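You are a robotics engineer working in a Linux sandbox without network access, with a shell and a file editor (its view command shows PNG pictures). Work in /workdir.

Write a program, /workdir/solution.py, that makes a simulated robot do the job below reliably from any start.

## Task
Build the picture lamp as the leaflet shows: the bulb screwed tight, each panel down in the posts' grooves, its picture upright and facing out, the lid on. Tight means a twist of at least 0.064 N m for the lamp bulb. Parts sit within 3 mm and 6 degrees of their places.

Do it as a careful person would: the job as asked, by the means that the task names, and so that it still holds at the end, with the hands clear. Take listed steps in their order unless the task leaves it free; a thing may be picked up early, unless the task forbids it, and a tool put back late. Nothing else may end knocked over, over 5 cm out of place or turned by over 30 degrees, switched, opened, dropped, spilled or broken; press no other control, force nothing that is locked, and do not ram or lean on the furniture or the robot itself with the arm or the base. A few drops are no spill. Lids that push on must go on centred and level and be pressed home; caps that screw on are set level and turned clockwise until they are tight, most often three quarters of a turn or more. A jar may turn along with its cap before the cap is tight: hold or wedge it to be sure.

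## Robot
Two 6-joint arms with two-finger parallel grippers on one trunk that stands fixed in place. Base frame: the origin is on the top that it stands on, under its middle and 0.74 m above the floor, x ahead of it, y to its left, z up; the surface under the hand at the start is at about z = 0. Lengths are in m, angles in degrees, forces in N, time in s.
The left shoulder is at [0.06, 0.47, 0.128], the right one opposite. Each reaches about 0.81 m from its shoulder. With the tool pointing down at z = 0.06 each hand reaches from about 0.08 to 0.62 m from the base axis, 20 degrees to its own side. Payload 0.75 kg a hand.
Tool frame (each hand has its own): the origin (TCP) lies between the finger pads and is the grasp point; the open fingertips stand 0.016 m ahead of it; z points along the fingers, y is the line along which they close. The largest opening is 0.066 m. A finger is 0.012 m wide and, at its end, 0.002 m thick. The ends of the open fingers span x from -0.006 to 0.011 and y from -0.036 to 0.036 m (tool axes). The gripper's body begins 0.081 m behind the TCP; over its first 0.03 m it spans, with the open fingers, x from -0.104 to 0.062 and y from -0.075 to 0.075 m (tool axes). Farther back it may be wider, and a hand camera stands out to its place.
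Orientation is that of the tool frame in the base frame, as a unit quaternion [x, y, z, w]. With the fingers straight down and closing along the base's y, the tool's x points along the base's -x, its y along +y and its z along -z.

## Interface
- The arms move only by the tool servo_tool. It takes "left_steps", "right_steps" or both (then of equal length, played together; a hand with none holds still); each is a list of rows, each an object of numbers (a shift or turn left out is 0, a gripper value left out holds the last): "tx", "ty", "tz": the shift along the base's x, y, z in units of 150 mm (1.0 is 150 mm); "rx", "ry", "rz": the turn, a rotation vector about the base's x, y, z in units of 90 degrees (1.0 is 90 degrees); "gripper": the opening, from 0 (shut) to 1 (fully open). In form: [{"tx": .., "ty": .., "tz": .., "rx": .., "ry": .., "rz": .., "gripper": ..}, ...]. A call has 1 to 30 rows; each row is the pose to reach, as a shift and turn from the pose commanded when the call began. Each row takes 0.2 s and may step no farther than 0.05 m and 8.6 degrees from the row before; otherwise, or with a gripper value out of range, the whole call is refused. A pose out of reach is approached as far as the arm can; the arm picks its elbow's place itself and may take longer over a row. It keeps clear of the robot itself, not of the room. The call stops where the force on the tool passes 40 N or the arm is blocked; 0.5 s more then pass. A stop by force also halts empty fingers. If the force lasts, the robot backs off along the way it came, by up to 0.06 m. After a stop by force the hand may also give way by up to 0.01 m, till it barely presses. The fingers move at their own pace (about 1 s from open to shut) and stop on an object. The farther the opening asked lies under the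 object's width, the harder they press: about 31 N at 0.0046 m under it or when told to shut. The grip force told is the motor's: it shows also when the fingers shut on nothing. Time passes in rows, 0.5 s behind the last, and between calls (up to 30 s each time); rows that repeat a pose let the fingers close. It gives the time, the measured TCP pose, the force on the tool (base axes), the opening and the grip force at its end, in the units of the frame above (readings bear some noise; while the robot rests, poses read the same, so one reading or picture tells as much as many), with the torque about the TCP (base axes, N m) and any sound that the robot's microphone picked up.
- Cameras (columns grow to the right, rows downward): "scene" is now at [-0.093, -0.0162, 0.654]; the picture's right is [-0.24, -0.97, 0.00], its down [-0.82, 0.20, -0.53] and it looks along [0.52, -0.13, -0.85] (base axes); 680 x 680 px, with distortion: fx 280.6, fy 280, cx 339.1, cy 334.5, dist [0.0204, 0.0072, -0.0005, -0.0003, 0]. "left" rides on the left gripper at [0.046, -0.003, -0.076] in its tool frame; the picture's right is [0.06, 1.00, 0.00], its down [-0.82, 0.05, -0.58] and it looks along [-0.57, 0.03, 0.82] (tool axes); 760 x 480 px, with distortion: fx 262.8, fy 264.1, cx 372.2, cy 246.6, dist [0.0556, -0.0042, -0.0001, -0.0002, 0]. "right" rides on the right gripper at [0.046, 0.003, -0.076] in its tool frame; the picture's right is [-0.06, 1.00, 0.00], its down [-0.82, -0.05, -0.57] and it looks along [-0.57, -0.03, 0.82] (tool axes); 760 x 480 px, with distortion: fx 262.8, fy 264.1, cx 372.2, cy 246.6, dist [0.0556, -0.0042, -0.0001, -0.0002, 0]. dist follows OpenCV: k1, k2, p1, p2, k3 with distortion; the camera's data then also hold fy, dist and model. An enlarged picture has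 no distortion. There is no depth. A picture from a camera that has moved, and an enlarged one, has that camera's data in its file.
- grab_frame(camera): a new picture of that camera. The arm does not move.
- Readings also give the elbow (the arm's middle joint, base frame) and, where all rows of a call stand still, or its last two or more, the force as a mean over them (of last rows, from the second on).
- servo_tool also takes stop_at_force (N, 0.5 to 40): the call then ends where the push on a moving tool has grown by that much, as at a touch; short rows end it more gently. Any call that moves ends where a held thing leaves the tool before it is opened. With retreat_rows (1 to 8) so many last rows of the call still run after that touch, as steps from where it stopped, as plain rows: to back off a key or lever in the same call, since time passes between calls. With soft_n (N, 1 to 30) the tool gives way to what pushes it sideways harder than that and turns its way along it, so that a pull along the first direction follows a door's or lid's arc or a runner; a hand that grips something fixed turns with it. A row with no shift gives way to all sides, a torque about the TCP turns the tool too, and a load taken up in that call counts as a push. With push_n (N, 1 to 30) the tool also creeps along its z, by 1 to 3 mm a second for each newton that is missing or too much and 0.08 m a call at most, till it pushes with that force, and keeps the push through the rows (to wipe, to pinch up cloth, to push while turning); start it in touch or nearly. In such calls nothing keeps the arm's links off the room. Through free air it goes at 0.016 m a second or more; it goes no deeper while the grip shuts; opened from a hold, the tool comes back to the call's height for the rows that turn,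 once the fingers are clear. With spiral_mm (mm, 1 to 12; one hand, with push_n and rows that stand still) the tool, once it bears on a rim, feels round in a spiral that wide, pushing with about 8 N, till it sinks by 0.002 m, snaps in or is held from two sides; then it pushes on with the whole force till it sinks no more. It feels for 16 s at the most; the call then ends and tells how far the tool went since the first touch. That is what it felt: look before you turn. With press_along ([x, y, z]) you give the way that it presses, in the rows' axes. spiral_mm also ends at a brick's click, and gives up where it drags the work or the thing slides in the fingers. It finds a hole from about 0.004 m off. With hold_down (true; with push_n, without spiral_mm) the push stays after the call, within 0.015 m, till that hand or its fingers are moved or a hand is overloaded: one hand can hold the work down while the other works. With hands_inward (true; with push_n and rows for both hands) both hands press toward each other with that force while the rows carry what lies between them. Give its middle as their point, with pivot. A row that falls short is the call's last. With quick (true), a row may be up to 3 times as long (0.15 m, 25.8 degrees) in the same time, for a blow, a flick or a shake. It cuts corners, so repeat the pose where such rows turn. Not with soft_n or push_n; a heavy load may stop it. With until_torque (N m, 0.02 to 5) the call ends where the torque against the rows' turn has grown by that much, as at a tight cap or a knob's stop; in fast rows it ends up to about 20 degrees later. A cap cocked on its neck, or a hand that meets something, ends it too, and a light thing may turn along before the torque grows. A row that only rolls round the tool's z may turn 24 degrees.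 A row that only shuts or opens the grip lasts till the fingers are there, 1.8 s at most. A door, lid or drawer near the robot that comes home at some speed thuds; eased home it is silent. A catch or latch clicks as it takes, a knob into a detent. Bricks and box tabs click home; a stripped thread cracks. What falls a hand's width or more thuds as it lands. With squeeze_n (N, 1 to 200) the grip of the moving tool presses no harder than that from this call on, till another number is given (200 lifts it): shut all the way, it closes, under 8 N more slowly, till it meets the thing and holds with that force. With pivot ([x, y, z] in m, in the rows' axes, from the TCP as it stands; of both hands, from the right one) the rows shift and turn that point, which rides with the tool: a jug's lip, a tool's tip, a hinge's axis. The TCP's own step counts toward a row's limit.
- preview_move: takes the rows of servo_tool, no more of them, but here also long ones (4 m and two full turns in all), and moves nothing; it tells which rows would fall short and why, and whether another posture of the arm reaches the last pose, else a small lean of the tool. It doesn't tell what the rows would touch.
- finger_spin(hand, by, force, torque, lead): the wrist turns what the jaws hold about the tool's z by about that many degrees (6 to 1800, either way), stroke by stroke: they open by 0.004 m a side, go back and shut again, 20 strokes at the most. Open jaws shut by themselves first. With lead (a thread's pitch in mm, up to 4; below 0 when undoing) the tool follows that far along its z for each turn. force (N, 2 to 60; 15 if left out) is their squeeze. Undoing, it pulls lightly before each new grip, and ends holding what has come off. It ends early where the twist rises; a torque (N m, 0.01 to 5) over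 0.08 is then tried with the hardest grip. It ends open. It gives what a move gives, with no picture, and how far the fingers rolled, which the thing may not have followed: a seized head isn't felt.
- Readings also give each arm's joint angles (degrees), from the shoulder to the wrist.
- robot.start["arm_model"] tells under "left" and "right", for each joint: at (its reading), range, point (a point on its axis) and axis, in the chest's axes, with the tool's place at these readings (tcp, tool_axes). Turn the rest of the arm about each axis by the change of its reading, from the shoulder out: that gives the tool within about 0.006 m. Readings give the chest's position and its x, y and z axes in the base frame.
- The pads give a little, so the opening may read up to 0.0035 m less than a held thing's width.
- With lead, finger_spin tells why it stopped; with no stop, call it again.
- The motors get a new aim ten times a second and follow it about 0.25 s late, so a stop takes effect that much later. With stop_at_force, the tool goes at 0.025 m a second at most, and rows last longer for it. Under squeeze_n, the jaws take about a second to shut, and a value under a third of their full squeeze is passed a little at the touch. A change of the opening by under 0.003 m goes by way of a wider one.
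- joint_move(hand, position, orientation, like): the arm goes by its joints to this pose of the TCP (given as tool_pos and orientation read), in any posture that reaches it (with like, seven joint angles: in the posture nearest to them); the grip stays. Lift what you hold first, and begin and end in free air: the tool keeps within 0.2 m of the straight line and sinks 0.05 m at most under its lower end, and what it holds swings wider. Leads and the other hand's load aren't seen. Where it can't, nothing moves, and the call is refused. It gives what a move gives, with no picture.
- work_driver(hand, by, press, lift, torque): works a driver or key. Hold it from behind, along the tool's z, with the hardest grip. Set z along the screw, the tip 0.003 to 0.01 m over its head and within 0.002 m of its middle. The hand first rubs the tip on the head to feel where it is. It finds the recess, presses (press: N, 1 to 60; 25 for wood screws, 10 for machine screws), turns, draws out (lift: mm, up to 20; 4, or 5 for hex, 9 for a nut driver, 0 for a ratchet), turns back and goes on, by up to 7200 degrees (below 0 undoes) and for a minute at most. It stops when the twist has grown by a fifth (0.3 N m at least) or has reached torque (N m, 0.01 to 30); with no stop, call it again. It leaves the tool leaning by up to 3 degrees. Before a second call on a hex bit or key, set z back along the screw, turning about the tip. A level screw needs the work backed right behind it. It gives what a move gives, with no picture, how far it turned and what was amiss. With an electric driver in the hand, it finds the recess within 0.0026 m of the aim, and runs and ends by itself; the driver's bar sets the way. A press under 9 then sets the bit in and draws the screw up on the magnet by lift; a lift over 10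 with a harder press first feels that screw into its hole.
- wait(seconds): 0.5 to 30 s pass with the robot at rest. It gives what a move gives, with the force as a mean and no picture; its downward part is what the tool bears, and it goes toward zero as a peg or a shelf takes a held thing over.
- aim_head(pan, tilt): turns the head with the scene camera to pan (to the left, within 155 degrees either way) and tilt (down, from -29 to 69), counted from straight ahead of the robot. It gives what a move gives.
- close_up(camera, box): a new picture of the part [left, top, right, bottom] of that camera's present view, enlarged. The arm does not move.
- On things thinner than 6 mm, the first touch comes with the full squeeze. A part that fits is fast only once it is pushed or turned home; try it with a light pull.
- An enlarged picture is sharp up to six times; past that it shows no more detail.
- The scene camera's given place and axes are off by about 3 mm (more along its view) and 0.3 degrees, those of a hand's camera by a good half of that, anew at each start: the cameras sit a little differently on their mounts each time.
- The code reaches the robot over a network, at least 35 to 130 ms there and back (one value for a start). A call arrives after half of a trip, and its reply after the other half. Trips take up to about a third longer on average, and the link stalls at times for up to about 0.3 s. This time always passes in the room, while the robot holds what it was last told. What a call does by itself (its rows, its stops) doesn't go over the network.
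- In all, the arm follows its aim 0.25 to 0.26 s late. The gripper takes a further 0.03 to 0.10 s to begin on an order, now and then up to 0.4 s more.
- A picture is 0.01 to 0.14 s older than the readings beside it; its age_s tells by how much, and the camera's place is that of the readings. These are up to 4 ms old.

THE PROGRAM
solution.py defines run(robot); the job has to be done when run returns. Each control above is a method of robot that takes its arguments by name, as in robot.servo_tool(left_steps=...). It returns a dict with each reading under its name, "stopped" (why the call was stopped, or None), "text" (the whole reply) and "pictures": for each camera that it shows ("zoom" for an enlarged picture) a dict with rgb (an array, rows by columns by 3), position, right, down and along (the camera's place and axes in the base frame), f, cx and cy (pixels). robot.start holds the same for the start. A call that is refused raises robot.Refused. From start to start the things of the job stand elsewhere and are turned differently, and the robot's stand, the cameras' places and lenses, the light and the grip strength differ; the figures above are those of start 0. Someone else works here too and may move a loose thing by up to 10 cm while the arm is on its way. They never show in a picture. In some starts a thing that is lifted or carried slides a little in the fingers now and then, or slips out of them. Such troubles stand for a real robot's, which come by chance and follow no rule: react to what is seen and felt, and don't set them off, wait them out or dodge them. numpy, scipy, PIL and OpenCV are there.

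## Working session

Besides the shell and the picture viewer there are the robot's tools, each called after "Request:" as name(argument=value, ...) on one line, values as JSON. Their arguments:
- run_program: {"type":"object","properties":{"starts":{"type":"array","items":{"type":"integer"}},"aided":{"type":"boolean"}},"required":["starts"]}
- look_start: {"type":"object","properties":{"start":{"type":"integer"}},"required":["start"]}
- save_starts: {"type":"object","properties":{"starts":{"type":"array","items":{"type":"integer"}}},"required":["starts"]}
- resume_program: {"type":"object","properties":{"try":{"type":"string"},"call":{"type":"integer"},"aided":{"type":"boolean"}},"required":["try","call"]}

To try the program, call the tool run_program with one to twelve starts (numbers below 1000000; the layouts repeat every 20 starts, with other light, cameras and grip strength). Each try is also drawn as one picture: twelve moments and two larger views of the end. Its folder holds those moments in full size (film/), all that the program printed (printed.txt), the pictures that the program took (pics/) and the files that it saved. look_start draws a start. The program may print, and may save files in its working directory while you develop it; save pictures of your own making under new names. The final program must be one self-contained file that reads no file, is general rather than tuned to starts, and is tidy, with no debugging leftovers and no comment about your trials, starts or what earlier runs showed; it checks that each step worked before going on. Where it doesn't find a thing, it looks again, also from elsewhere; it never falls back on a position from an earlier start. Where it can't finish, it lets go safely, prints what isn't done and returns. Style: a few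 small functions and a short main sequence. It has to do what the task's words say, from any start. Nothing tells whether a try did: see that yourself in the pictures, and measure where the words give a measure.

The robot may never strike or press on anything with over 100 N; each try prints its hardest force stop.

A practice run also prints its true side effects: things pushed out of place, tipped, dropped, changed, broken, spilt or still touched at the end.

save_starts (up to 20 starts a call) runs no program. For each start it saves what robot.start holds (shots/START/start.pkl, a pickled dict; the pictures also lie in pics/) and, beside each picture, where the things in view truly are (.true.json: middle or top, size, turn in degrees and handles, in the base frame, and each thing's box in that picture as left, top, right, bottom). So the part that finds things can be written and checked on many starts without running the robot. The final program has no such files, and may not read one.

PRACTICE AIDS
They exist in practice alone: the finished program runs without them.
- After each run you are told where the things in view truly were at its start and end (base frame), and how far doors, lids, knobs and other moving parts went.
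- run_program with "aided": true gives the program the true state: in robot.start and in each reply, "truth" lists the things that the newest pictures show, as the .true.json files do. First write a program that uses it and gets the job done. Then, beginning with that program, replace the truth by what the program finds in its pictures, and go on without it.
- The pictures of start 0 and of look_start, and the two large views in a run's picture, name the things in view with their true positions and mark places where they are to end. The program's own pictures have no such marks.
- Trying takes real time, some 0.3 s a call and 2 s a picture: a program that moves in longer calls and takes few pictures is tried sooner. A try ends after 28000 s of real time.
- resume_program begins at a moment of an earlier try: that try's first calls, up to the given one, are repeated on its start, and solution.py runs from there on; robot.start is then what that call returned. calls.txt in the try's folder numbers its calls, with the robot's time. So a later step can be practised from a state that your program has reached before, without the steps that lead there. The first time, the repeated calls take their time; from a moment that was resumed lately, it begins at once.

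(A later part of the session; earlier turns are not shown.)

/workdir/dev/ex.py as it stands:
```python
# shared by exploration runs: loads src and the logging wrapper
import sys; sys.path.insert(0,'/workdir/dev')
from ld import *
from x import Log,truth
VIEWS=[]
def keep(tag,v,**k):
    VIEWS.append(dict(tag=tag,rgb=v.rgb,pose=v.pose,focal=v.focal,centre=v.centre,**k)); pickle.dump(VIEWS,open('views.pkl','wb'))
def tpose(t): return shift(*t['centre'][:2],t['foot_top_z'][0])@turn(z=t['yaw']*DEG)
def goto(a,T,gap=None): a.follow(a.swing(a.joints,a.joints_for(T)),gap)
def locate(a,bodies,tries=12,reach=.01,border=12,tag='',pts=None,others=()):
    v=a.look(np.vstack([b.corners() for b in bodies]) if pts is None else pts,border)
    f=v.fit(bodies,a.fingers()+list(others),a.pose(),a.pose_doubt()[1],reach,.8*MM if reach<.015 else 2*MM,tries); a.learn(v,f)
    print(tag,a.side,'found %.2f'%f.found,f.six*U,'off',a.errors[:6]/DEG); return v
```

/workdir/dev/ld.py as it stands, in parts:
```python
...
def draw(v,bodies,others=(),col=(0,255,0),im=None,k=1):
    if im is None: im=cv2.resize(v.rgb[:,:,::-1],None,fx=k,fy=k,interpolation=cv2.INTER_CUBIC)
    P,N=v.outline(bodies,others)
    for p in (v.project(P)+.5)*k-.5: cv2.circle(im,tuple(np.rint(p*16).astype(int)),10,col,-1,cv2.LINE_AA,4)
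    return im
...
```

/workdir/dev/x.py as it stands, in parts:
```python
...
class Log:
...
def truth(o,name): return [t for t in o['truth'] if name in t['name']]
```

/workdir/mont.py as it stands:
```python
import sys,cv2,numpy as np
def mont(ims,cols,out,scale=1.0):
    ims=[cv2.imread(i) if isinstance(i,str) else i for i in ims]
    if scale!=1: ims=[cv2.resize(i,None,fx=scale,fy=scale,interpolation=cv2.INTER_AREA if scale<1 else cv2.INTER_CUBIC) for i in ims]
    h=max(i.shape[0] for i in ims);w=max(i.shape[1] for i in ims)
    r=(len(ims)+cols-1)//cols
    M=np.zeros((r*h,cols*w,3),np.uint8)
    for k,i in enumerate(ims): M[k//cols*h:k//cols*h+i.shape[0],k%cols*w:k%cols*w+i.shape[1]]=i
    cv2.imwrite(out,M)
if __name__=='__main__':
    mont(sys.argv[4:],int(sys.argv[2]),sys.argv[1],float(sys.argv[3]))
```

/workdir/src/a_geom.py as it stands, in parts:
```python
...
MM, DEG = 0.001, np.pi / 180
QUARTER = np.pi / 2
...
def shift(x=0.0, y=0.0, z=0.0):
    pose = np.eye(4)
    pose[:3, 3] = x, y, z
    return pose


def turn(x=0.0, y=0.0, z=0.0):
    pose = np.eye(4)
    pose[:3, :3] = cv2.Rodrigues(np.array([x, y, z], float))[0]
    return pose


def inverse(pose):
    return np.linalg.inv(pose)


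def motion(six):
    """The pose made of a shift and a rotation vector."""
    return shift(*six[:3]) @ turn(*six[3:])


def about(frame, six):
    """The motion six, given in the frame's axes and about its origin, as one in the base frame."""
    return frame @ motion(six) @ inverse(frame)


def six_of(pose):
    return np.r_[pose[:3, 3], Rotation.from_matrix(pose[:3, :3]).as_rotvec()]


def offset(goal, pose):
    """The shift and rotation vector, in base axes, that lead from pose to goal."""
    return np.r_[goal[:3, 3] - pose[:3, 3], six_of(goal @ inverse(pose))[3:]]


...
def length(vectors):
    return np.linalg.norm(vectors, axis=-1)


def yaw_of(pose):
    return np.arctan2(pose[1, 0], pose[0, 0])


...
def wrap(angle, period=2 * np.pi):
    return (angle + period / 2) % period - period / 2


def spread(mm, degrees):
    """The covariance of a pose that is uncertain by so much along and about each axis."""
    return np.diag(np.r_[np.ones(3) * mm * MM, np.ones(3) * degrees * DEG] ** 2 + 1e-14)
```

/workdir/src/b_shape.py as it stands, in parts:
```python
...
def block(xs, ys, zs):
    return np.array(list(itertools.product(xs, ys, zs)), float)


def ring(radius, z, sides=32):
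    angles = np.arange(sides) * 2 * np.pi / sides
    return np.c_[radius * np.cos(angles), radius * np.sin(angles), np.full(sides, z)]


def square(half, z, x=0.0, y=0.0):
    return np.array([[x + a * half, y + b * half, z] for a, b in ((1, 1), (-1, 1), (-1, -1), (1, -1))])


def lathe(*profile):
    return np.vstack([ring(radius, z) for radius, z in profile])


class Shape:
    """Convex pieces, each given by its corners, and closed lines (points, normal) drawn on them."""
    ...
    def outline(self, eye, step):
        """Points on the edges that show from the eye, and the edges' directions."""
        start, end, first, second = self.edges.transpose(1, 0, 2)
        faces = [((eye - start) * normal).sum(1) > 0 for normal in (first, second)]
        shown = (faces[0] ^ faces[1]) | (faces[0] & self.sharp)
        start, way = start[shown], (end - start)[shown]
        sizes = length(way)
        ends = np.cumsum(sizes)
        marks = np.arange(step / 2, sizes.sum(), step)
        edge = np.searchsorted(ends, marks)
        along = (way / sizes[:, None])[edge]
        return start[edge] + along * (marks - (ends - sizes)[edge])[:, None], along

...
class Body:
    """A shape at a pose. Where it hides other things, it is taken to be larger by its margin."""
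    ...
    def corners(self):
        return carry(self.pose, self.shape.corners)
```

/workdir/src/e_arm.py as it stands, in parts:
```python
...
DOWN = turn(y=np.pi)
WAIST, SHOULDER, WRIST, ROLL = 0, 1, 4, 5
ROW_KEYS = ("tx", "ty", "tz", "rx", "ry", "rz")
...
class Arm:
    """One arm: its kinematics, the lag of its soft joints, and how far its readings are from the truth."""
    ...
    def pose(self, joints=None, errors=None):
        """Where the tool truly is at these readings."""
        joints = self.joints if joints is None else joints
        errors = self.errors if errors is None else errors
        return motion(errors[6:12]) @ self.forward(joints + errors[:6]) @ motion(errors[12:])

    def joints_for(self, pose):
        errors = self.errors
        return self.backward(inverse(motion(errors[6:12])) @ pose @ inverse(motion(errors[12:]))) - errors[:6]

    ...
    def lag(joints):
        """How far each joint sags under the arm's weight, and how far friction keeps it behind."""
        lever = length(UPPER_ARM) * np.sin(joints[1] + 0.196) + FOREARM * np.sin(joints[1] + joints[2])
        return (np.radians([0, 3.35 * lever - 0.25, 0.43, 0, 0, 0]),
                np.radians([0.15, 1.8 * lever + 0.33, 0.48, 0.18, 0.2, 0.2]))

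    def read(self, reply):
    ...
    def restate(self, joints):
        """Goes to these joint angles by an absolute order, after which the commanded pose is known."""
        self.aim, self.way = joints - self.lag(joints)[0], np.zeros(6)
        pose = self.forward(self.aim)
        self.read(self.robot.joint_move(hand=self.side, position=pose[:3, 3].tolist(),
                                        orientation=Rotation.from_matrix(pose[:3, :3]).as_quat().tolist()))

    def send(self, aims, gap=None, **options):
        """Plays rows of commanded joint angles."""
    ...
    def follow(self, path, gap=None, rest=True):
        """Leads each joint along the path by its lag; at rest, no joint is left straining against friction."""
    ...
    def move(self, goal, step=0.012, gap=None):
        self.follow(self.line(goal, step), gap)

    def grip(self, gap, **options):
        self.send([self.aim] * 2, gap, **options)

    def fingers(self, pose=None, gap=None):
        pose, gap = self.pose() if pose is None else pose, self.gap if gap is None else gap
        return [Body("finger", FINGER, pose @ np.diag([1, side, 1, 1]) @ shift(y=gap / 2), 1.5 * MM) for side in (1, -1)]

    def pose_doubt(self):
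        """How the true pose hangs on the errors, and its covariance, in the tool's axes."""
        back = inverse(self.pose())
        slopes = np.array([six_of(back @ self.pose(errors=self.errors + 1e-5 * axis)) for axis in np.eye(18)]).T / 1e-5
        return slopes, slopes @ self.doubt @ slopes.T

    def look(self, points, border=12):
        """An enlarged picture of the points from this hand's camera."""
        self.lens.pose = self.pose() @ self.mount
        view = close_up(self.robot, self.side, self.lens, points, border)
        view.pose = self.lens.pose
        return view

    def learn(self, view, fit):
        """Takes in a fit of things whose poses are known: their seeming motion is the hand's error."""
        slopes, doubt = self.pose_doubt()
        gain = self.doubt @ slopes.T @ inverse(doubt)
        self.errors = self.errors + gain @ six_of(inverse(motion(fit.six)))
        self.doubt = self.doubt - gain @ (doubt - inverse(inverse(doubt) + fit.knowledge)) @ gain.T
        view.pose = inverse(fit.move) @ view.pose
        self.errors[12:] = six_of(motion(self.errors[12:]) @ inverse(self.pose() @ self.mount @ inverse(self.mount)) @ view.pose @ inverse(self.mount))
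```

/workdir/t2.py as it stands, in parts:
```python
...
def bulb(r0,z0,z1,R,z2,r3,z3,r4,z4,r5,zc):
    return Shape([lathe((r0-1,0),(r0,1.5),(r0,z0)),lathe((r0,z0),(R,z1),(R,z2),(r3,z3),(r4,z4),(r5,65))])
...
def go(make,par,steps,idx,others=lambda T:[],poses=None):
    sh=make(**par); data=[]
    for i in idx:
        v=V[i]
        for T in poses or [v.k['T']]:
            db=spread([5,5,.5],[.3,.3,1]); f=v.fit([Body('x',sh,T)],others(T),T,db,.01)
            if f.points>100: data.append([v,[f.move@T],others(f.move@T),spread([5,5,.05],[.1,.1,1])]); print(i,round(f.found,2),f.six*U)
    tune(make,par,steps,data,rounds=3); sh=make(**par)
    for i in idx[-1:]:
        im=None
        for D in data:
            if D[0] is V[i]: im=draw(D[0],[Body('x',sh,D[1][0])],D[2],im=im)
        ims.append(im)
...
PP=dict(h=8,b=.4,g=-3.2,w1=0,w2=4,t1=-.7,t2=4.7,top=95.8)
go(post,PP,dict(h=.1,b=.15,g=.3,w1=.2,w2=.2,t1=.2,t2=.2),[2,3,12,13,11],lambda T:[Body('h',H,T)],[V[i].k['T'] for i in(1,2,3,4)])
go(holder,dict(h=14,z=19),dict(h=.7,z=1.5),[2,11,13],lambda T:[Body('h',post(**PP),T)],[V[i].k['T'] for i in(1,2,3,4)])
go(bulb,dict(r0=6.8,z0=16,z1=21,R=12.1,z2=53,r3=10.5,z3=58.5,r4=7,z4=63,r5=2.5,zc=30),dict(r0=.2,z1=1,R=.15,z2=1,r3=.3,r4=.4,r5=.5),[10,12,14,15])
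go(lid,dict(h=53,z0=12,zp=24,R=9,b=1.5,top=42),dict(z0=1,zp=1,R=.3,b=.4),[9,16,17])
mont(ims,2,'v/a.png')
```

```bash
cd /workdir && sed -i 's/marks = np.arange(step \/ 2, sizes.sum(), step)/marks = np.arange(step \/ 2, sizes.sum() - 1e-9, step)/' src/b_shape.py && rm -f v/a.png && time OMP_NUM_THREADS=1 python3 t2.py
```

```text
2 0.77 [-4.52 -1.41  0.09  0.06 -0.01  0.99]
2 0.73 [-4.96 -1.37  0.14  0.06 -0.06  0.82]
2 0.76 [ 1.21 -5.42  0.11  0.07  0.03  2.17]
2 0.76 [ 3.15 -1.55 -0.04  0.1   0.08  0.02]
3 0.77 [-4.54 -1.44  0.1   0.06 -0.02  1.03]
3 0.73 [-4.93 -1.3   0.15  0.06 -0.04  0.74]
3 0.78 [ 1.26 -5.49  0.11  0.06  0.04  2.19]
3 0.73 [ 5.16  0.49  0.04  0.01  0.07 -0.19]
12 0.71 [-6.65  1.37 -0.    0.04 -0.03  1.08]
12 0.72 [-2.23  0.37  0.15  0.08  0.01  1.87]
12 0.52 [-1.44 -3.51 -0.23  0.12  0.11 -0.66]
12 0.61 [ 2.36 -1.12 -0.11 -0.13  0.06  0.12]
13 0.77 [2.38 3.41 0.   0.35 0.29 0.66]
13 0.54 [-1.8  -0.8  -0.58  0.29  0.18 -0.08]
13 0.79 [ 1.92 -2.13 -0.17 -0.55  0.33 -2.16]
13 0.74 [ 1.32  1.95 -0.26 -0.18 -0.58 -0.74]
11 0.73 [-0.06 -1.14 -0.08 -0.03  0.01  2.68]
11 0.43 [ 0.38 -0.16  0.03 -0.09 -0.03  0.84]
11 0.65 [ 0.68  1.6  -0.04 -0.15 -0.29  0.84]
{'h': 8.04, 'b': 0.39, 'g': -3.03, 'w1': 0.02, 'w2': 3.6, 't1': -0.86, 't2': 4.3, 'top': 95.8} 0.774
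{'h': 8.01, 'b': 0.34, 'g': -3.03, 'w1': -0.09, 'w2': 3.48, 't1': -0.96, 't2': 4.26, 'top': 95.8} 0.794
{'h': 7.98, 'b': 0.29, 'g': -3.02, 'w1': -0.15, 'w2': 3.44, 't1': -0.79, 't2': 4.09, 'top': 95.8} 0.803
2 0.57 [-2.2   2.61 -0.04  0.05 -0.05 -0.02]
2 0.57 [-2.53  2.68 -0.04  0.1   0.07 -0.3 ]
2 0.56 [-2.65 -2.38 -0.03  0.01  0.08 -0.15]
2 0.57 [ 2.37 -2.75 -0.02 -0.11 -0.03 -0.25]
11 0.42 [-1.57  0.68  0.02  0.18  0.02  0.53]
11 0.48 [-0.29  0.49 -0.03 -0.01  0.04  0.31]
11 0.44 [-0.98 -0.37  0.01 -0.11  0.01 -0.08]
13 0.43 [-8.17 -4.37 -0.1   0.05 -0.06  0.76]
13 0.37 [-5.76 -4.92 -0.05  0.04 -0.01  0.08]
13 0.37 [ 5.02 -3.51 -0.05 -0.01  0.02  0.09]
{'h': 13.88, 'z': 18.33} 0.495
{'h': 13.67, 'z': 17.26} 0.561
{'h': 13.46, 'z': 16.01} 0.631
10 0.48 [-0.86  5.65  0.1  -0.11 -0.08 -0.  ]
12 0.4 [ 3.66 -4.35 -0.07  0.04  0.06  0.02]
14 0.39 [ 1.04 -0.97  0.19 -0.06  0.05  0.04]
15 0.55 [ 4.55  3.01  0.39 -0.01 -0.16 -0.07]
{'r0': 7.2, 'z0': 16, 'z1': 20.39, 'R': 12.4, 'z2': 52.92, 'r3': 11.1, 'z3': 58.5, 'r4': 6.2, 'z4': 63, 'r5': 3.02, 'zc': 30} 0.588
{'r0': 6.96, 'z0': 16, 'z1': 20.11, 'R': 12.39, 'z2': 52.92, 'r3': 11.03, 'z3': 58.5, 'r4': 6.16, 'z4': 63, 'r5': 2.9, 'zc': 30} 0.615
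{'r0': 6.8, 'z0': 16, 'z1': 19.28, 'R': 12.43, 'z2': 52.09, 'r3': 10.97, 'z3': 58.5, 'r4': 6.28, 'z4': 63, 'r5': 2.72, 'zc': 30} 0.633
9 0.73 [ 3.49  3.83 -0.07 -0.43 -0.1   0.21]
16 0.52 [ 1.44 -1.63 -1.15 -0.06 -0.05  0.52]
17 0.53 [ 7.49 -4.38 -1.1  -0.25 -1.36  0.54]
{'h': 53, 'z0': 11.68, 'zp': 22.0, 'R': 9.33, 'b': 0.7, 'top': 42} 0.622
{'h': 53, 'z0': 11.47, 'zp': 23.18, 'R': 9.48, 'b': 0.23, 'top': 42} 0.636
{'h': 53, 'z0': 11.48, 'zp': 22.94, 'R': 9.47, 'b': -0.1, 'top': 42} 0.644
real	1m10.886s
user	1m10.691s
sys	0m0.144s
```

View /workdir/start0/pics/000_scene.png

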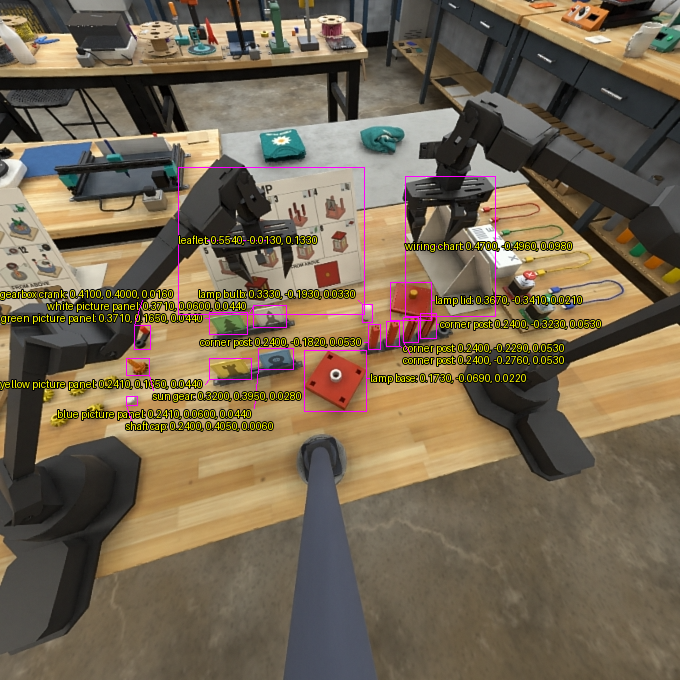

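View /workdir/v/a.png

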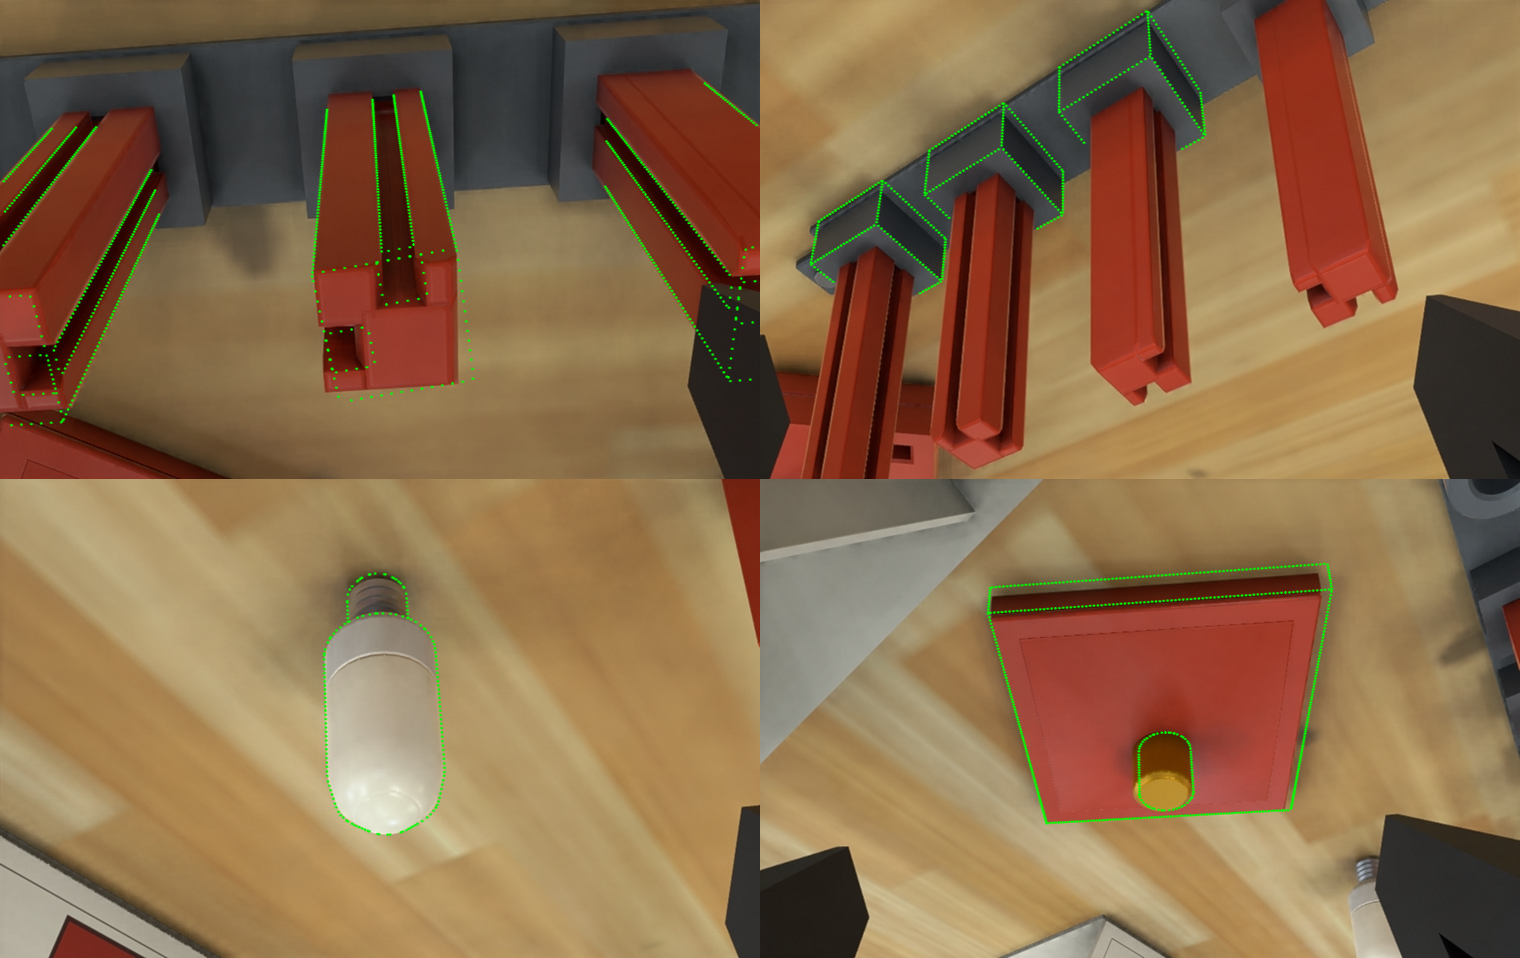

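```bash
cd /workdir && cat > tab2.py <<'E'
import json,glob,numpy as np,cv2,sys
sys.path.insert(0,'/workdir')
from mont import mont
ims=[]
for s in range(20):
    T={}
    for f in glob.glob(f'shots/{s}/**/*.true.json',recursive=True):
        d=json.load(open(f)); d=d if isinstance(d,list) else d.get('things',d)
        for t in d: T[(t['name'],tuple(t['centre']))]=t
    im=np.full((300,400,3),255,np.uint8)
    P=lambda x,y:(int(200-y*380),int(270-x*380))
    for (n,c),t in T.items():
        sz=t['size']; a=np.radians(t['yaw']); R=np.array([[np.cos(a),-np.sin(a)],[np.sin(a),np.cos(a)]])
        pts=np.array([P(*(c[:2]+R@(np.array(k)*sz[:2]/2))) for k in((1,1),(-1,1),(-1,-1),(1,-1))])
        col=(0,0,220) if 'lamp base' in n else (0,140,255) if 'lid' in n else (200,0,200) if 'lamp bulb' in n else (200,0,0) if 'panel' in n or 'post' in n else (120,120,120)
        cv2.polylines(im,[pts],True,col,2)
    cv2.circle(im,P(0,0),21,(0,0,0),1)
    for y in(-.47,.47): cv2.circle(im,P(.06,y),int(.5*380),(0,180,0),1)
    cv2.putText(im,str(s),(5,290),0,.7,0); cv2.rectangle(im,(0,0),(399,299),0); ims.append(im)
mont(ims,4,'v/b.png')
E
python3 tab2.py && sed -i 's/db=spread(\[5,5,.5\],\[.3,.3,1\])/db=spread([5,5,3],[1,1,1])/; s/spread(\[5,5,.05\],\[.1,.1,1\])/spread([5,5,2],[.5,.5,1])/' t2.py && sed -i 's/^go(post,PP/#go(post,PP/; s/dict(h=14,z=19),dict(h=.7,z=1.5)/dict(h=13.3,z=16),dict(h=.3,z=1)/; s/b=1.5,top=42),dict(z0=1,zp=1,R=.3,b=.4)/b=1,top=42),dict(z0=1,zp=1,R=.3)/' t2.py && OMP_NUM_THREADS=1 python3 t2.py
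```

```text
2 0.52 [-0.74  2.2   0.07  0.86  0.3  -0.14]
2 0.64 [-2.63  1.34  0.11 -0.99 -0.09  0.26]
2 0.62 [-2.35 -2.72  0.46 -0.1   0.75 -0.31]
2 0.66 [ 2.87 -2.37  0.51 -0.74 -0.2  -0.39]
11 0.71 [-1.96  0.89  1.33 -0.1  -0.08  0.29]
11 0.71 [-1.39 -0.28  1.68  0.    1.95  0.21]
11 0.66 [-1.55 -1.05  2.23 -1.35  0.04  0.  ]
13 0.78 [-6.46 -3.47 -0.51  0.3   0.15  0.19]
13 0.71 [-5.09 -4.    0.3   0.26  0.05  0.14]
13 0.69 [ 4.5  -3.58  1.06  0.07  0.22  0.13]
{'h': 13.38, 'z': 16.06} 0.682
{'h': 13.47, 'z': 16.12} 0.686
{'h': 13.62, 'z': 16.35} 0.701
10 0.5 [ 0.13  4.69  1.72 -0.28 -0.12  0.02]
12 0.52 [ 4.85 -2.46 -3.58  0.15  0.3   0.13]
14 0.89 [ 2.11 -1.19  4.47  0.04 -0.46  0.09]
15 0.68 [ 5.5   3.85  2.17 -0.52  0.51 -0.06]
{'r0': 6.4, 'z0': 16, 'z1': 20.67, 'R': 12.18, 'z2': 52.54, 'r3': 10.69, 'z3': 58.5, 'r4': 6.79, 'z4': 63, 'r5': 3.5, 'zc': 30} 0.687
{'r0': 6.55, 'z0': 16, 'z1': 20.59, 'R': 12.24, 'z2': 52.43, 'r3': 10.76, 'z3': 58.5, 'r4': 6.92, 'z4': 63, 'r5': 2.91, 'zc': 30} 0.695
{'r0': 6.56, 'z0': 16, 'z1': 19.76, 'R': 12.26, 'z2': 52.46, 'r3': 10.82, 'z3': 58.5, 'r4': 7.26, 'z4': 63, 'r5': 3.33, 'zc': 30} 0.703
9 0.76 [ 3.47  1.66  2.41 -0.79 -0.04  0.31]
16 0.83 [-0.01 -0.3  -4.49 -0.37 -0.71  0.73]
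17 0.72 [-0.2  -3.16 -7.25 -0.3  -1.52  0.88]
{'h': 53, 'z0': 10.0, 'zp': 26.0, 'R': 9.23, 'b': 1, 'top': 42} 0.82
{'h': 53, 'z0': 8.82, 'zp': 26.75, 'R': 9.22, 'b': 1, 'top': 42} 0.836
{'h': 53, 'z0': 8.75, 'zp': 27.58, 'R': 9.23, 'b': 1, 'top': 42} 0.836
```

View /workdir/v/b.png

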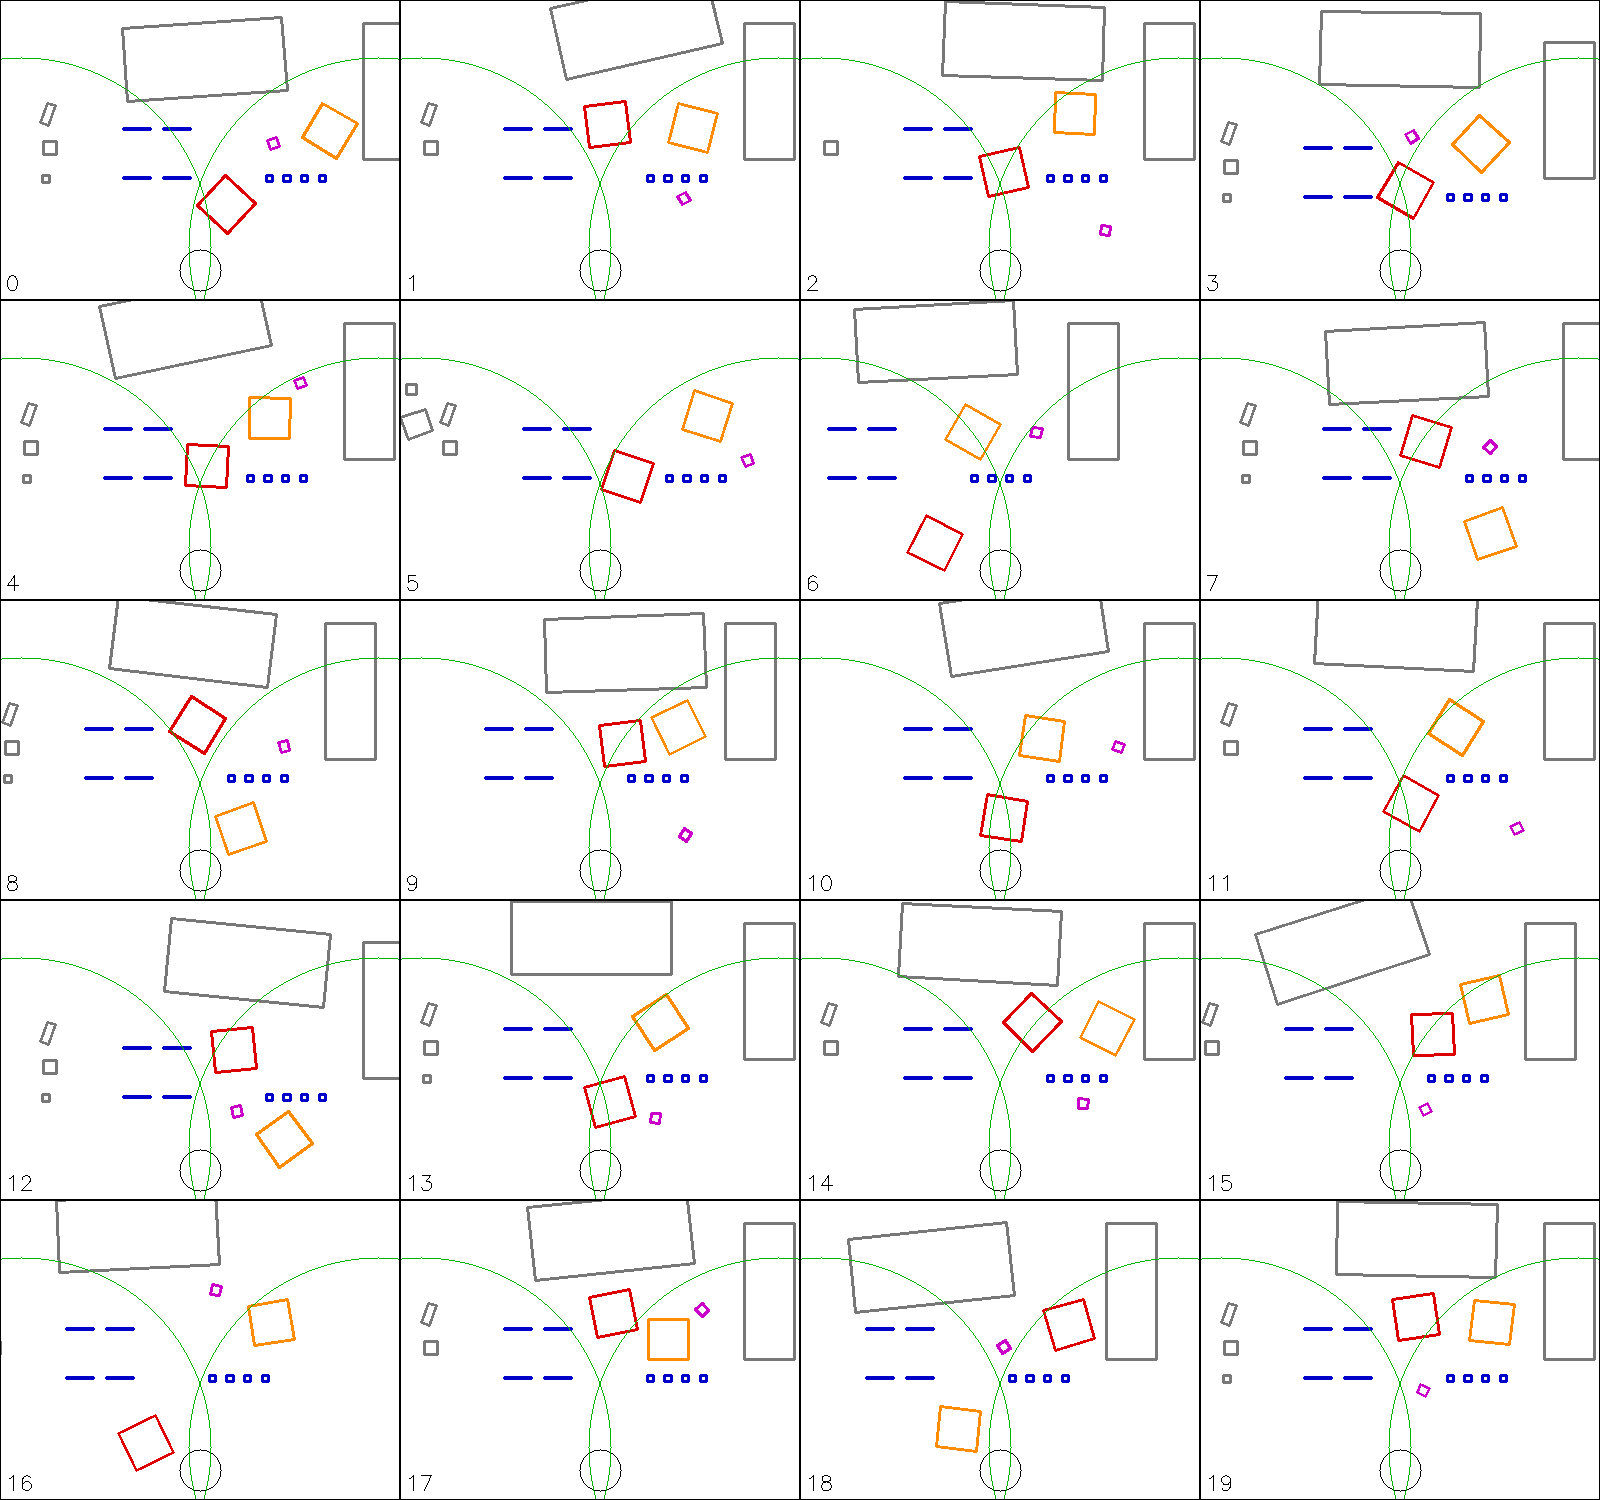

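```bash
cd /workdir && cat > src/c_kit.py <<'E'
# ---------------------------------------------------------------- the kit

UP = (0, 0, 1)
DECK, SOCKET, PITCH, TENON, POST_TOP, GROOVE = 25.5, 44, 40, 12, 96, 1.65
MOUTH = np.array([[-8, -0.8, POST_TOP], [-3, -0.8, POST_TOP], [-3, 4.1, POST_TOP], [-8, 4.1, POST_TOP]])
SLOT = np.array([[-8, -0.15, TENON], [-8, -0.15, POST_TOP - 3], [-8, 3.45, POST_TOP - 3], [-8, 3.45, TENON]])

BASE = Shape([block((-54, 54), (-54, 54), (0, DECK)), lathe((13, DECK), (13, SOCKET))],
             [(square(6.33, DECK, x, y), UP) for x, y, _ in square(PITCH, 0)] + [(ring(8.83, SOCKET), UP)])
BULB = Shape([lathe((5.6, 0), (6.6, 1.5), (6.6, 16)),
              lathe((6.6, 16), (12.25, 20.3), (12.25, 52.5), (10.8, 58.5), (7.1, 63), (3.2, 65))])
POST = Shape([block((-7.9, 7.9), (-7.9, 7.9), (TENON, POST_TOP))],
             [(MOUTH, UP), (MOUTH[:, [1, 0, 2]], UP), (SLOT, (-1, 0, 0)), (SLOT[:, [1, 0, 2]], (0, -1, 0))])
PANEL = Shape([block((-1.5, 1.5), (-35.5, 35.5), (0, 82))])  # its picture faces +x
LID = Shape([block((-53, 53), (-53, 53), (0, 8.8)), lathe((9.2, 27), (9.2, 41), (8.2, 42))])
FINGER = Shape([np.vstack([block((-0.9, 8.3), (0, 0.6), (17,)), block((-13.5, 32.3), (0,), (-58,)),
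                           block((-10, 24.8), (25,), (-58,))])],
               [(np.array([[4.6, 0, -6.6], [1.2, 0, -24], [4.6, 0, -6.6], [9.3, 0, -24]]), (0, -1, 0))])


E
python3 - <<'E'
s=open('/workdir/src/a_geom.py').read()
s=s.rstrip('\n')+'''


def recast(doubt, frame, other):
    """A covariance that is given in the frame's axes, in those of the other frame."""
    slopes = np.array([six_of(about(inverse(other) @ frame, 1e-6 * axis)) for axis in np.eye(6)]).T / 1e-6
    return slopes @ doubt @ slopes.T


'''
open('/workdir/src/a_geom.py','w').write(s)
s=open('/workdir/src/e_arm.py').read()
s=s[:s.index('    def learn(self')]
s+='''    def learn(self, fit, slopes, doubt):
        """Takes the hand's share of a seeming motion as its error; gives the share of the things seen."""
        before, gain = self.pose(), self.doubt @ slopes.T @ inverse(doubt)
        self.errors = self.errors + gain @ six_of(inverse(motion(fit.six)))
        self.doubt = self.doubt - gain @ (doubt - inverse(inverse(doubt) + fit.knowledge)) @ gain.T
        return self.pose() @ inverse(before) @ fit.move

    def without_elbow(self, goal, tip):
        """The joint angles that bring a frame riding on the tool nearest to the goal with the elbow as it is."""
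        joints, free = self.joints.copy(), np.delete(np.eye(6), ELBOW, axis=0)
        weights = np.array([1, 1, 1, 0.01, 0.01, 0.1])
        for _ in range(3):
            here = self.pose(joints) @ tip
            slopes = np.array([offset(self.pose(joints + 1e-5 * axis) @ tip, here) for axis in free]) / 1e-5
            joints += np.linalg.lstsq((slopes * weights).T, offset(goal, here) * weights, rcond=None)[0] @ free
        return joints


'''
s=s.replace('WAIST, SHOULDER, WRIST, ROLL = 0, 1, 4, 5','WAIST, SHOULDER, ELBOW, TWIST, WRIST, ROLL = range(6)')
open('/workdir/src/e_arm.py','w').write(s)
s=open('/workdir/dev/ex.py').read()
s=s[:s.index('def locate')]
s+='''REST=spread([2,2,.3],[.1,.1,1])
def held(a): return [a.held.at(a.pose()@a.held.pose)] if a.held else []
def locate(a,bodies,tries=12,reach=.01,border=12,tag='',pts=None,others=(),doubt=REST,learn=True):
    v=a.look(np.vstack([b.corners() for b in bodies]) if pts is None else pts,border)
    sl,own=a.pose_doubt(); both=own+recast(doubt,bodies[0].pose,a.pose()); ot=a.fingers()+list(others)+held(a)
    f=v.fit(bodies,ot,a.pose(),both,reach,.8*MM if reach<.015 else 2*MM,tries)
    keep(tag,v,bodies=[(b.name,f.move@b.pose) for b in bodies],tool=a.pose(),gap=a.gap,held=a.held and (a.held.name,a.held.pose))
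    cv2.imwrite('f%02d.jpg'%(len(VIEWS)-1),draw(v,held(a) or a.fingers(),a.fingers() if a.held else [],(255,0,255),draw(v,[b.at(f.move@b.pose) for b in bodies],ot)))
    m=a.learn(f,sl,both) if learn else f.move
    print(len(VIEWS)-1,tag,a.side,'found %.2f'%f.found,f.points,offset(f.move@bodies[0].pose,bodies[0].pose)*U)
    for b in bodies: b.pose=m@b.pose
    return v
def inhand(a,doubt=spread([2,.5,2],[.7,3,.7]),tag='held'):
    b=held(a); v=a.look(b[0].corners(),15); f=v.fit(b,a.fingers(),a.pose(),doubt,.005)
    keep(tag,v,bodies=[(b[0].name,f.move@b[0].pose)],tool=a.pose(),gap=a.gap)
    cv2.imwrite('f%02d.jpg'%(len(VIEWS)-1),draw(v,[b[0].at(f.move@b[0].pose)],a.fingers()))
    a.held.pose=motion(f.six)@a.held.pose; print(len(VIEWS)-1,tag,'found %.2f'%f.found,f.points,f.six*U,'gap',a.gap)
'''
open('/workdir/dev/ex.py','w').write(s)
E
cat > solution.py <<'E'
import sys; sys.path.insert(0,'/workdir/dev')
from ex import *
def gripof(z,yaw,tilt=0,x=2.5): return shift(z=z*MM)@turn(z=yaw)@DOWN@turn(y=tilt)@shift(-x*MM)
def pick(a,b,g,gap,others=(),lift=.04,doubt=spread([4,4,1],[.5,.5,2])):
    goto(a,shift(z=.2-(b.pose@g)[2,3])@b.pose@g,.066)
    a.move(shift(z=.06)@b.pose@g,.025); locate(a,[b],tag='pick '+b.name,learn=b.name=='base',others=others,doubt=doubt,border=25)
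    a.move(shift(z=.03)@b.pose@g,gap=gap); a.move(b.pose@g,.008); print('miss',six_of(inverse(b.pose@g)@a.pose())*U)
    a.grip(0); a.held=b.at(inverse(g)); print('gap',a.gap,a.reply[a.side+'_finger_force'],six_of(inverse(b.pose@g)@a.pose())*U)
    a.move(shift(z=lift)@a.pose(),.008)
def lineup(a,goal,back):
    """goal: pose of the held part in the mouth"""
    for k in range(8):
        q=a.without_elbow(goal,a.held.pose); now=a.joints.copy(); now[1]=q[1]; e=offset(goal,a.pose(now)@a.held.pose); d=(q-now)
        print('  line',e*U,'dq',d/DEG)
        if length(e[:2])<.25*MM and abs(e[5])<.25*DEG: break
        q[1]=a.joints[1]; sag,fr=a.lag(q); a.send([q-sag+fr*np.clip(d/(.02*DEG),-1,1)]*3+[q-sag])
    q=a.without_elbow(goal,a.held.pose); s=a.joints.copy(); e=s.copy(); e[1]=q[1]+.5*DEG
    a.follow([s+(e-s)*k/4 for k in(1,2,3,4)]); print('  dip',offset(a.pose()@a.held.pose,goal)*U,(a.joints-e)/DEG)
def hover(a,goal,h):
    q=a.joints_for(goal@inverse(a.held.pose)); q[1]-=h/length(goal[:2,3]-a.shoulder[:2]); return a.pose(q)
def show(r,tag): print(tag,[(t['name'],t['centre'],t['foot_top_z'],t['yaw']) for t in r.grab_frame(camera='scene')['truth'] if 'lamp' in t['name'] or 'post' in t['name'] and t['centre'][0]<.2])
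def run(robot):
    r=Log(robot); A={h:Arm(r,h) for h in('left','right')}
    for a in A.values(): a.restate(a.joints_for(a.home))
    o=r.grab_frame(camera='scene')
    base=Body('base',BASE,tpose(truth(o,'lamp base')[0])); bulb=Body('bulb',BULB,tpose(truth(o,'lamp bulb')[0])); lid=Body('lid',LID,tpose(truth(o,'lamp lid')[0]))
    posts=[Body('post',POST,tpose(t)) for t in truth(o,'post')]
    a=A['right']; L=A['left']; B=base.pose[:3,3]
    for yaw,z in((0,.15),(90,.16)):
        goto(a,shift(B[0],B[1],z)@turn(z=yaw*DEG)@shift(-.02)@DOWN); locate(a,[base],40 if yaw==0 else 12,.04 if yaw==0 else .012,35 if yaw==0 else 12)
    g=gripof(45,wrap(100*DEG-yaw_of(base.pose))); pick(a,base,g,.05,lift=.015); inhand(a,spread([2,.5,2],[1,3,2]))
    spot=shift(.145,0,0); spot=spot@turn(z=np.round(yaw_of(base.pose)/QUARTER)*QUARTER)
    a.move(shift(z=.015)@spot@inverse(a.held.pose)); a.move(shift(z=-.003)@spot@inverse(a.held.pose),.005); base.pose=a.pose()@a.held.pose; print('set',offset(base.pose,spot)*U); a.grip(.066); a.held=None
    base.pose=shift(*base.pose[:2,3])@turn(z=yaw_of(base.pose))
    a.move(shift(z=.1)@a.pose(),.02); locate(a,[base],tag='base set'); show(r,'moved')
    # the left camera looks from the side
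    goto(L,shift(.14,.16,.14)@turn(z=-QUARTER)@DOWN@turn(y=-75*DEG))
    def side(name):
        v=L.look(held(a)[0].corners(),25); keep('side '+name,v,bodies=[(name,held(a)[0].pose)],tool=a.pose(),gap=a.gap); cv2.imwrite('f%02d.jpg'%(len(VIEWS)-1),v.rgb[:,:,::-1])
    g=gripof(47,wrap(110*DEG-yaw_of(bulb.pose)),x=1); pick(a,bulb,g,.045,lift=.14,doubt=spread([4,4,1],[.3,.3,0])); inhand(a,spread([2,.5,2],[.7,3,0]))
    goal=base.pose@shift(z=.043); goal=goal@turn(z=yaw_of(bulb.pose)-yaw_of(goal))
    goto(a,hover(a,goal,.07)); side('bulb'); locate(a,[base],tag='over'); a.move(hover(a,goal,.007)); locate(a,[base],tag='near'); inhand(a,spread([2,.5,2],[.7,3,0]))
    lineup(a,goal,.007); a.move(goal@shift(z=-.015)@inverse(a.held.pose),.003); print('in',offset(a.pose()@a.held.pose,goal)*U); side('bulb')
    a.follow([a.joints]); show(r,'bulb in'); print('call',r.n)
    for k in range(3):
        o=r.finger_spin(hand='right',by=720,force=15,torque=.09,lead=2.8); print(o['text'][:900]); a.read(o); print('spun',offset(a.pose()@a.held.pose,goal)*U); show(r,'spun')
        if k==0: print({k:v for k,v in o.items() if not k.startswith(('left','right','truth','pict','text'))})
    side('bulb')
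E
```

```text
(no output)
```

Request:
run_program(starts=[0], aided=true)

```text
start 0: the program ran to its end; ended at 118 s after 57 calls; force stops 0; side effects: none; picture: runs/009_start0/film.png
truly, at the start (base frame, m): lamp base middle [0.173, -0.069, 0.022], turned 137.0 degrees; corner post middle [0.24, -0.182, 0.053], turned 90.0 degrees; corner post middle [0.24, -0.229, 0.053], turned 90.0 degrees; corner post middle [0.24, -0.276, 0.053], turned 0.0 degrees; corner post middle [0.24, -0.323, 0.053], turned -90.0 degrees; white picture panel middle [0.371, 0.06, 0.044], turned -90.0 degrees; yellow picture panel middle [0.241, 0.165, 0.044], turned -90.0 degrees; blue picture panel middle [0.241, 0.06, 0.044], turned -90.0 degrees; green picture panel middle [0.371, 0.165, 0.044], turned -90.0 degrees; lamp lid middle [0.367, -0.341, 0.021], turned -120.0 degrees; lamp bulb middle [0.333, -0.193, 0.033], turned -163.0 degrees; leaflet middle [0.554, -0.013, 0.133], turned -86.0 degrees; wiring chart middle [0.47, -0.496, 0.098], turned 0.0 degrees; sun gear middle [0.32, 0.395, 0.028], turned -90.0 degrees; gearbox crank middle [0.41, 0.4, 0.016], turned -20.0 degrees; shaft cap middle [0.24, 0.405, 0.006], turned 0.0 degrees
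truly, at the end (base frame, m): lamp base middle [0.145, -0.002, 0.022], turned 179.0 degrees; corner post middle [0.24, -0.182, 0.053], turned 90.0 degrees; corner post middle [0.24, -0.229, 0.053], turned 90.0 degrees; corner post middle [0.24, -0.276, 0.053], turned 0.0 degrees; corner post middle [0.24, -0.323, 0.053], turned -90.0 degrees; white picture panel middle [0.371, 0.06, 0.044], turned -90.0 degrees; yellow picture panel middle [0.241, 0.165, 0.044], turned -90.0 degrees; blue picture panel middle [0.241, 0.06, 0.044], turned -90.0 degrees; green picture panel middle [0.371, 0.165, 0.044], turned -90.0 degrees; lamp lid middle [0.367, -0.341, 0.021], turned -120.0 degrees; lamp bulb middle [0.44, -0.167, 0.012], turned -64.0 degrees; sun gear middle [0.32, 0.395, 0.028], turned -90.0 degrees; planet gear middle [0.232, 0.479, 0.009], turned -68.0 degrees; planet gear middle [0.298, 0.459, 0.009], turned -68.0 degrees; gearbox crank middle [0.41, 0.4, 0.016], turned -20.0 degrees; leaflet middle [0.554, -0.013, 0.133], turned -86.0 degrees
hut on nothing', 'clock': 113.9, 'chest position': [-0.0, -0.0, 0.1278], 'chest axes': [[1.0, 0.0, 0.0], [0.0, 1.0, 0.0], [0.0, 0.0, 1.0]], 'head pan, tilt': [-13.6, 57.9], 'fingers rolled': 190.0, 'strokes': 2}
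clock: 116.0
left_tool_pos: [0.1403, 0.1591, 0.1395]
left_orientation: [0.563, 0.561, -0.429, 0.429]
left_force: [0.5, 0.3, 0.0]
left_mean force: [0.16, -0.41, -0.56]
left_torque: [-0.01, 0.02, -0.02]
left_finger_gap: 0.066
left_finger_force: 0.1
left_joint angles: [55.8, -18.4, 0.0, 161.3, 131.3, 46.2, -152.0]
left_elbow: [0.0378, 0.5009, 0.4304]
right_tool_pos: [0.1488, 0.003, 0.0971]
right_orientation: [0.781, -0.624, -0.017, -0.033]
right_force: [-0.5, -2.1, -0.3]
right_mean force: [-0.21, -1.65, 0.05]
right_torque: [0.11, 0.01, -0.03]
right_finger_gap: 0.0001
right_finger_force: 0.0
right_joint angles: [79.4, 24.2, 0.0, 81.4, -0.1, 70.1, -23.3]
right_elbow: [0.0932, -0.2988, 0.3761]
chest position: [-0.0, -0.0, 0.1278]
chest axes: [[1.0, 0.0, 0.0], [0.0, 1.0, 0.0], [0.0, 0.0, 1.0]]
head pan, tilt: [-13.6, 57.9]
fingers rolled: 0.0
strokes: 0
stopped: the jaws are shut, and hold noth
spun [-1.209   7.0926  4.2134  2.3659  0.0644 -9.8592]
spun [('lamp base', [0.145, -0.002, 0.022], [0.0, 0.044], 179.0), ('lamp lid', [0.367, -0.341, 0.021], [0.0, 0.042], -120.0), ('lamp bulb', [0.44, -0.167, 0.012], [-0.003, 0.028], -64.0)]
clock: 118.1
left_tool_pos: [0.1403, 0.1591, 0.1395]
left_orientation: [0.563, 0.561, -0.429, 0.429]
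left_force: [-0.4, 0.1, -1.0]
left_mean force: [0.51, -0.19, -0.42]
left_torque: [0.01, -0.03, -0.02]
left_finger_gap: 0.066
left_finger_force: 0.1
left_joint angles: [55.8, -18.4, 0.0, 161.3, 131.3, 46.2, -152.0]
left_elbow: [0.0378, 0.5009, 0.4304]
right_tool_pos: [0.1487, 0.003, 0.097]
right_orientation: [0.781, -0.624, -0.017, -0.033]
right_force: [-0.4, -0.9, 0.1]
right_mean force: [-0.42, -1.59, 0.08]
right_torque: [0.08, 0.04, -0.01]
right_finger_gap: 0.0001
right_finger_force: 0.2
right_joint angles: [79.4, 24.2, 0.0, 81.4, -0.1, 70.1, -23.3]
right_elbow: [0.0932, -0.2988, 0.3761]
chest position: [-0.0, -0.0, 0.1278]
chest axes: [[1.0, 0.0, 0.0], [0.0, 1.0, 0.0], [0.0, 0.0, 1.0]]
head pan, tilt: [-13.6, 57.9]
fingers rolled: 0.0
strokes: 0
stopped: the jaws are shut, and hold noth
spun [-1.3098  7.0906  4.1135  2.3656  0.0646 -9.8597]
spun [('lamp base', [0.145, -0.002, 0.022], [0.0, 0.044], 179.0), ('lamp lid', [0.367, -0.341, 0.021], [0.0, 0.042], -120.0), ('lamp bulb', [0.44, -0.167, 0.012], [-0.003, 0.028], -64.0)]
```

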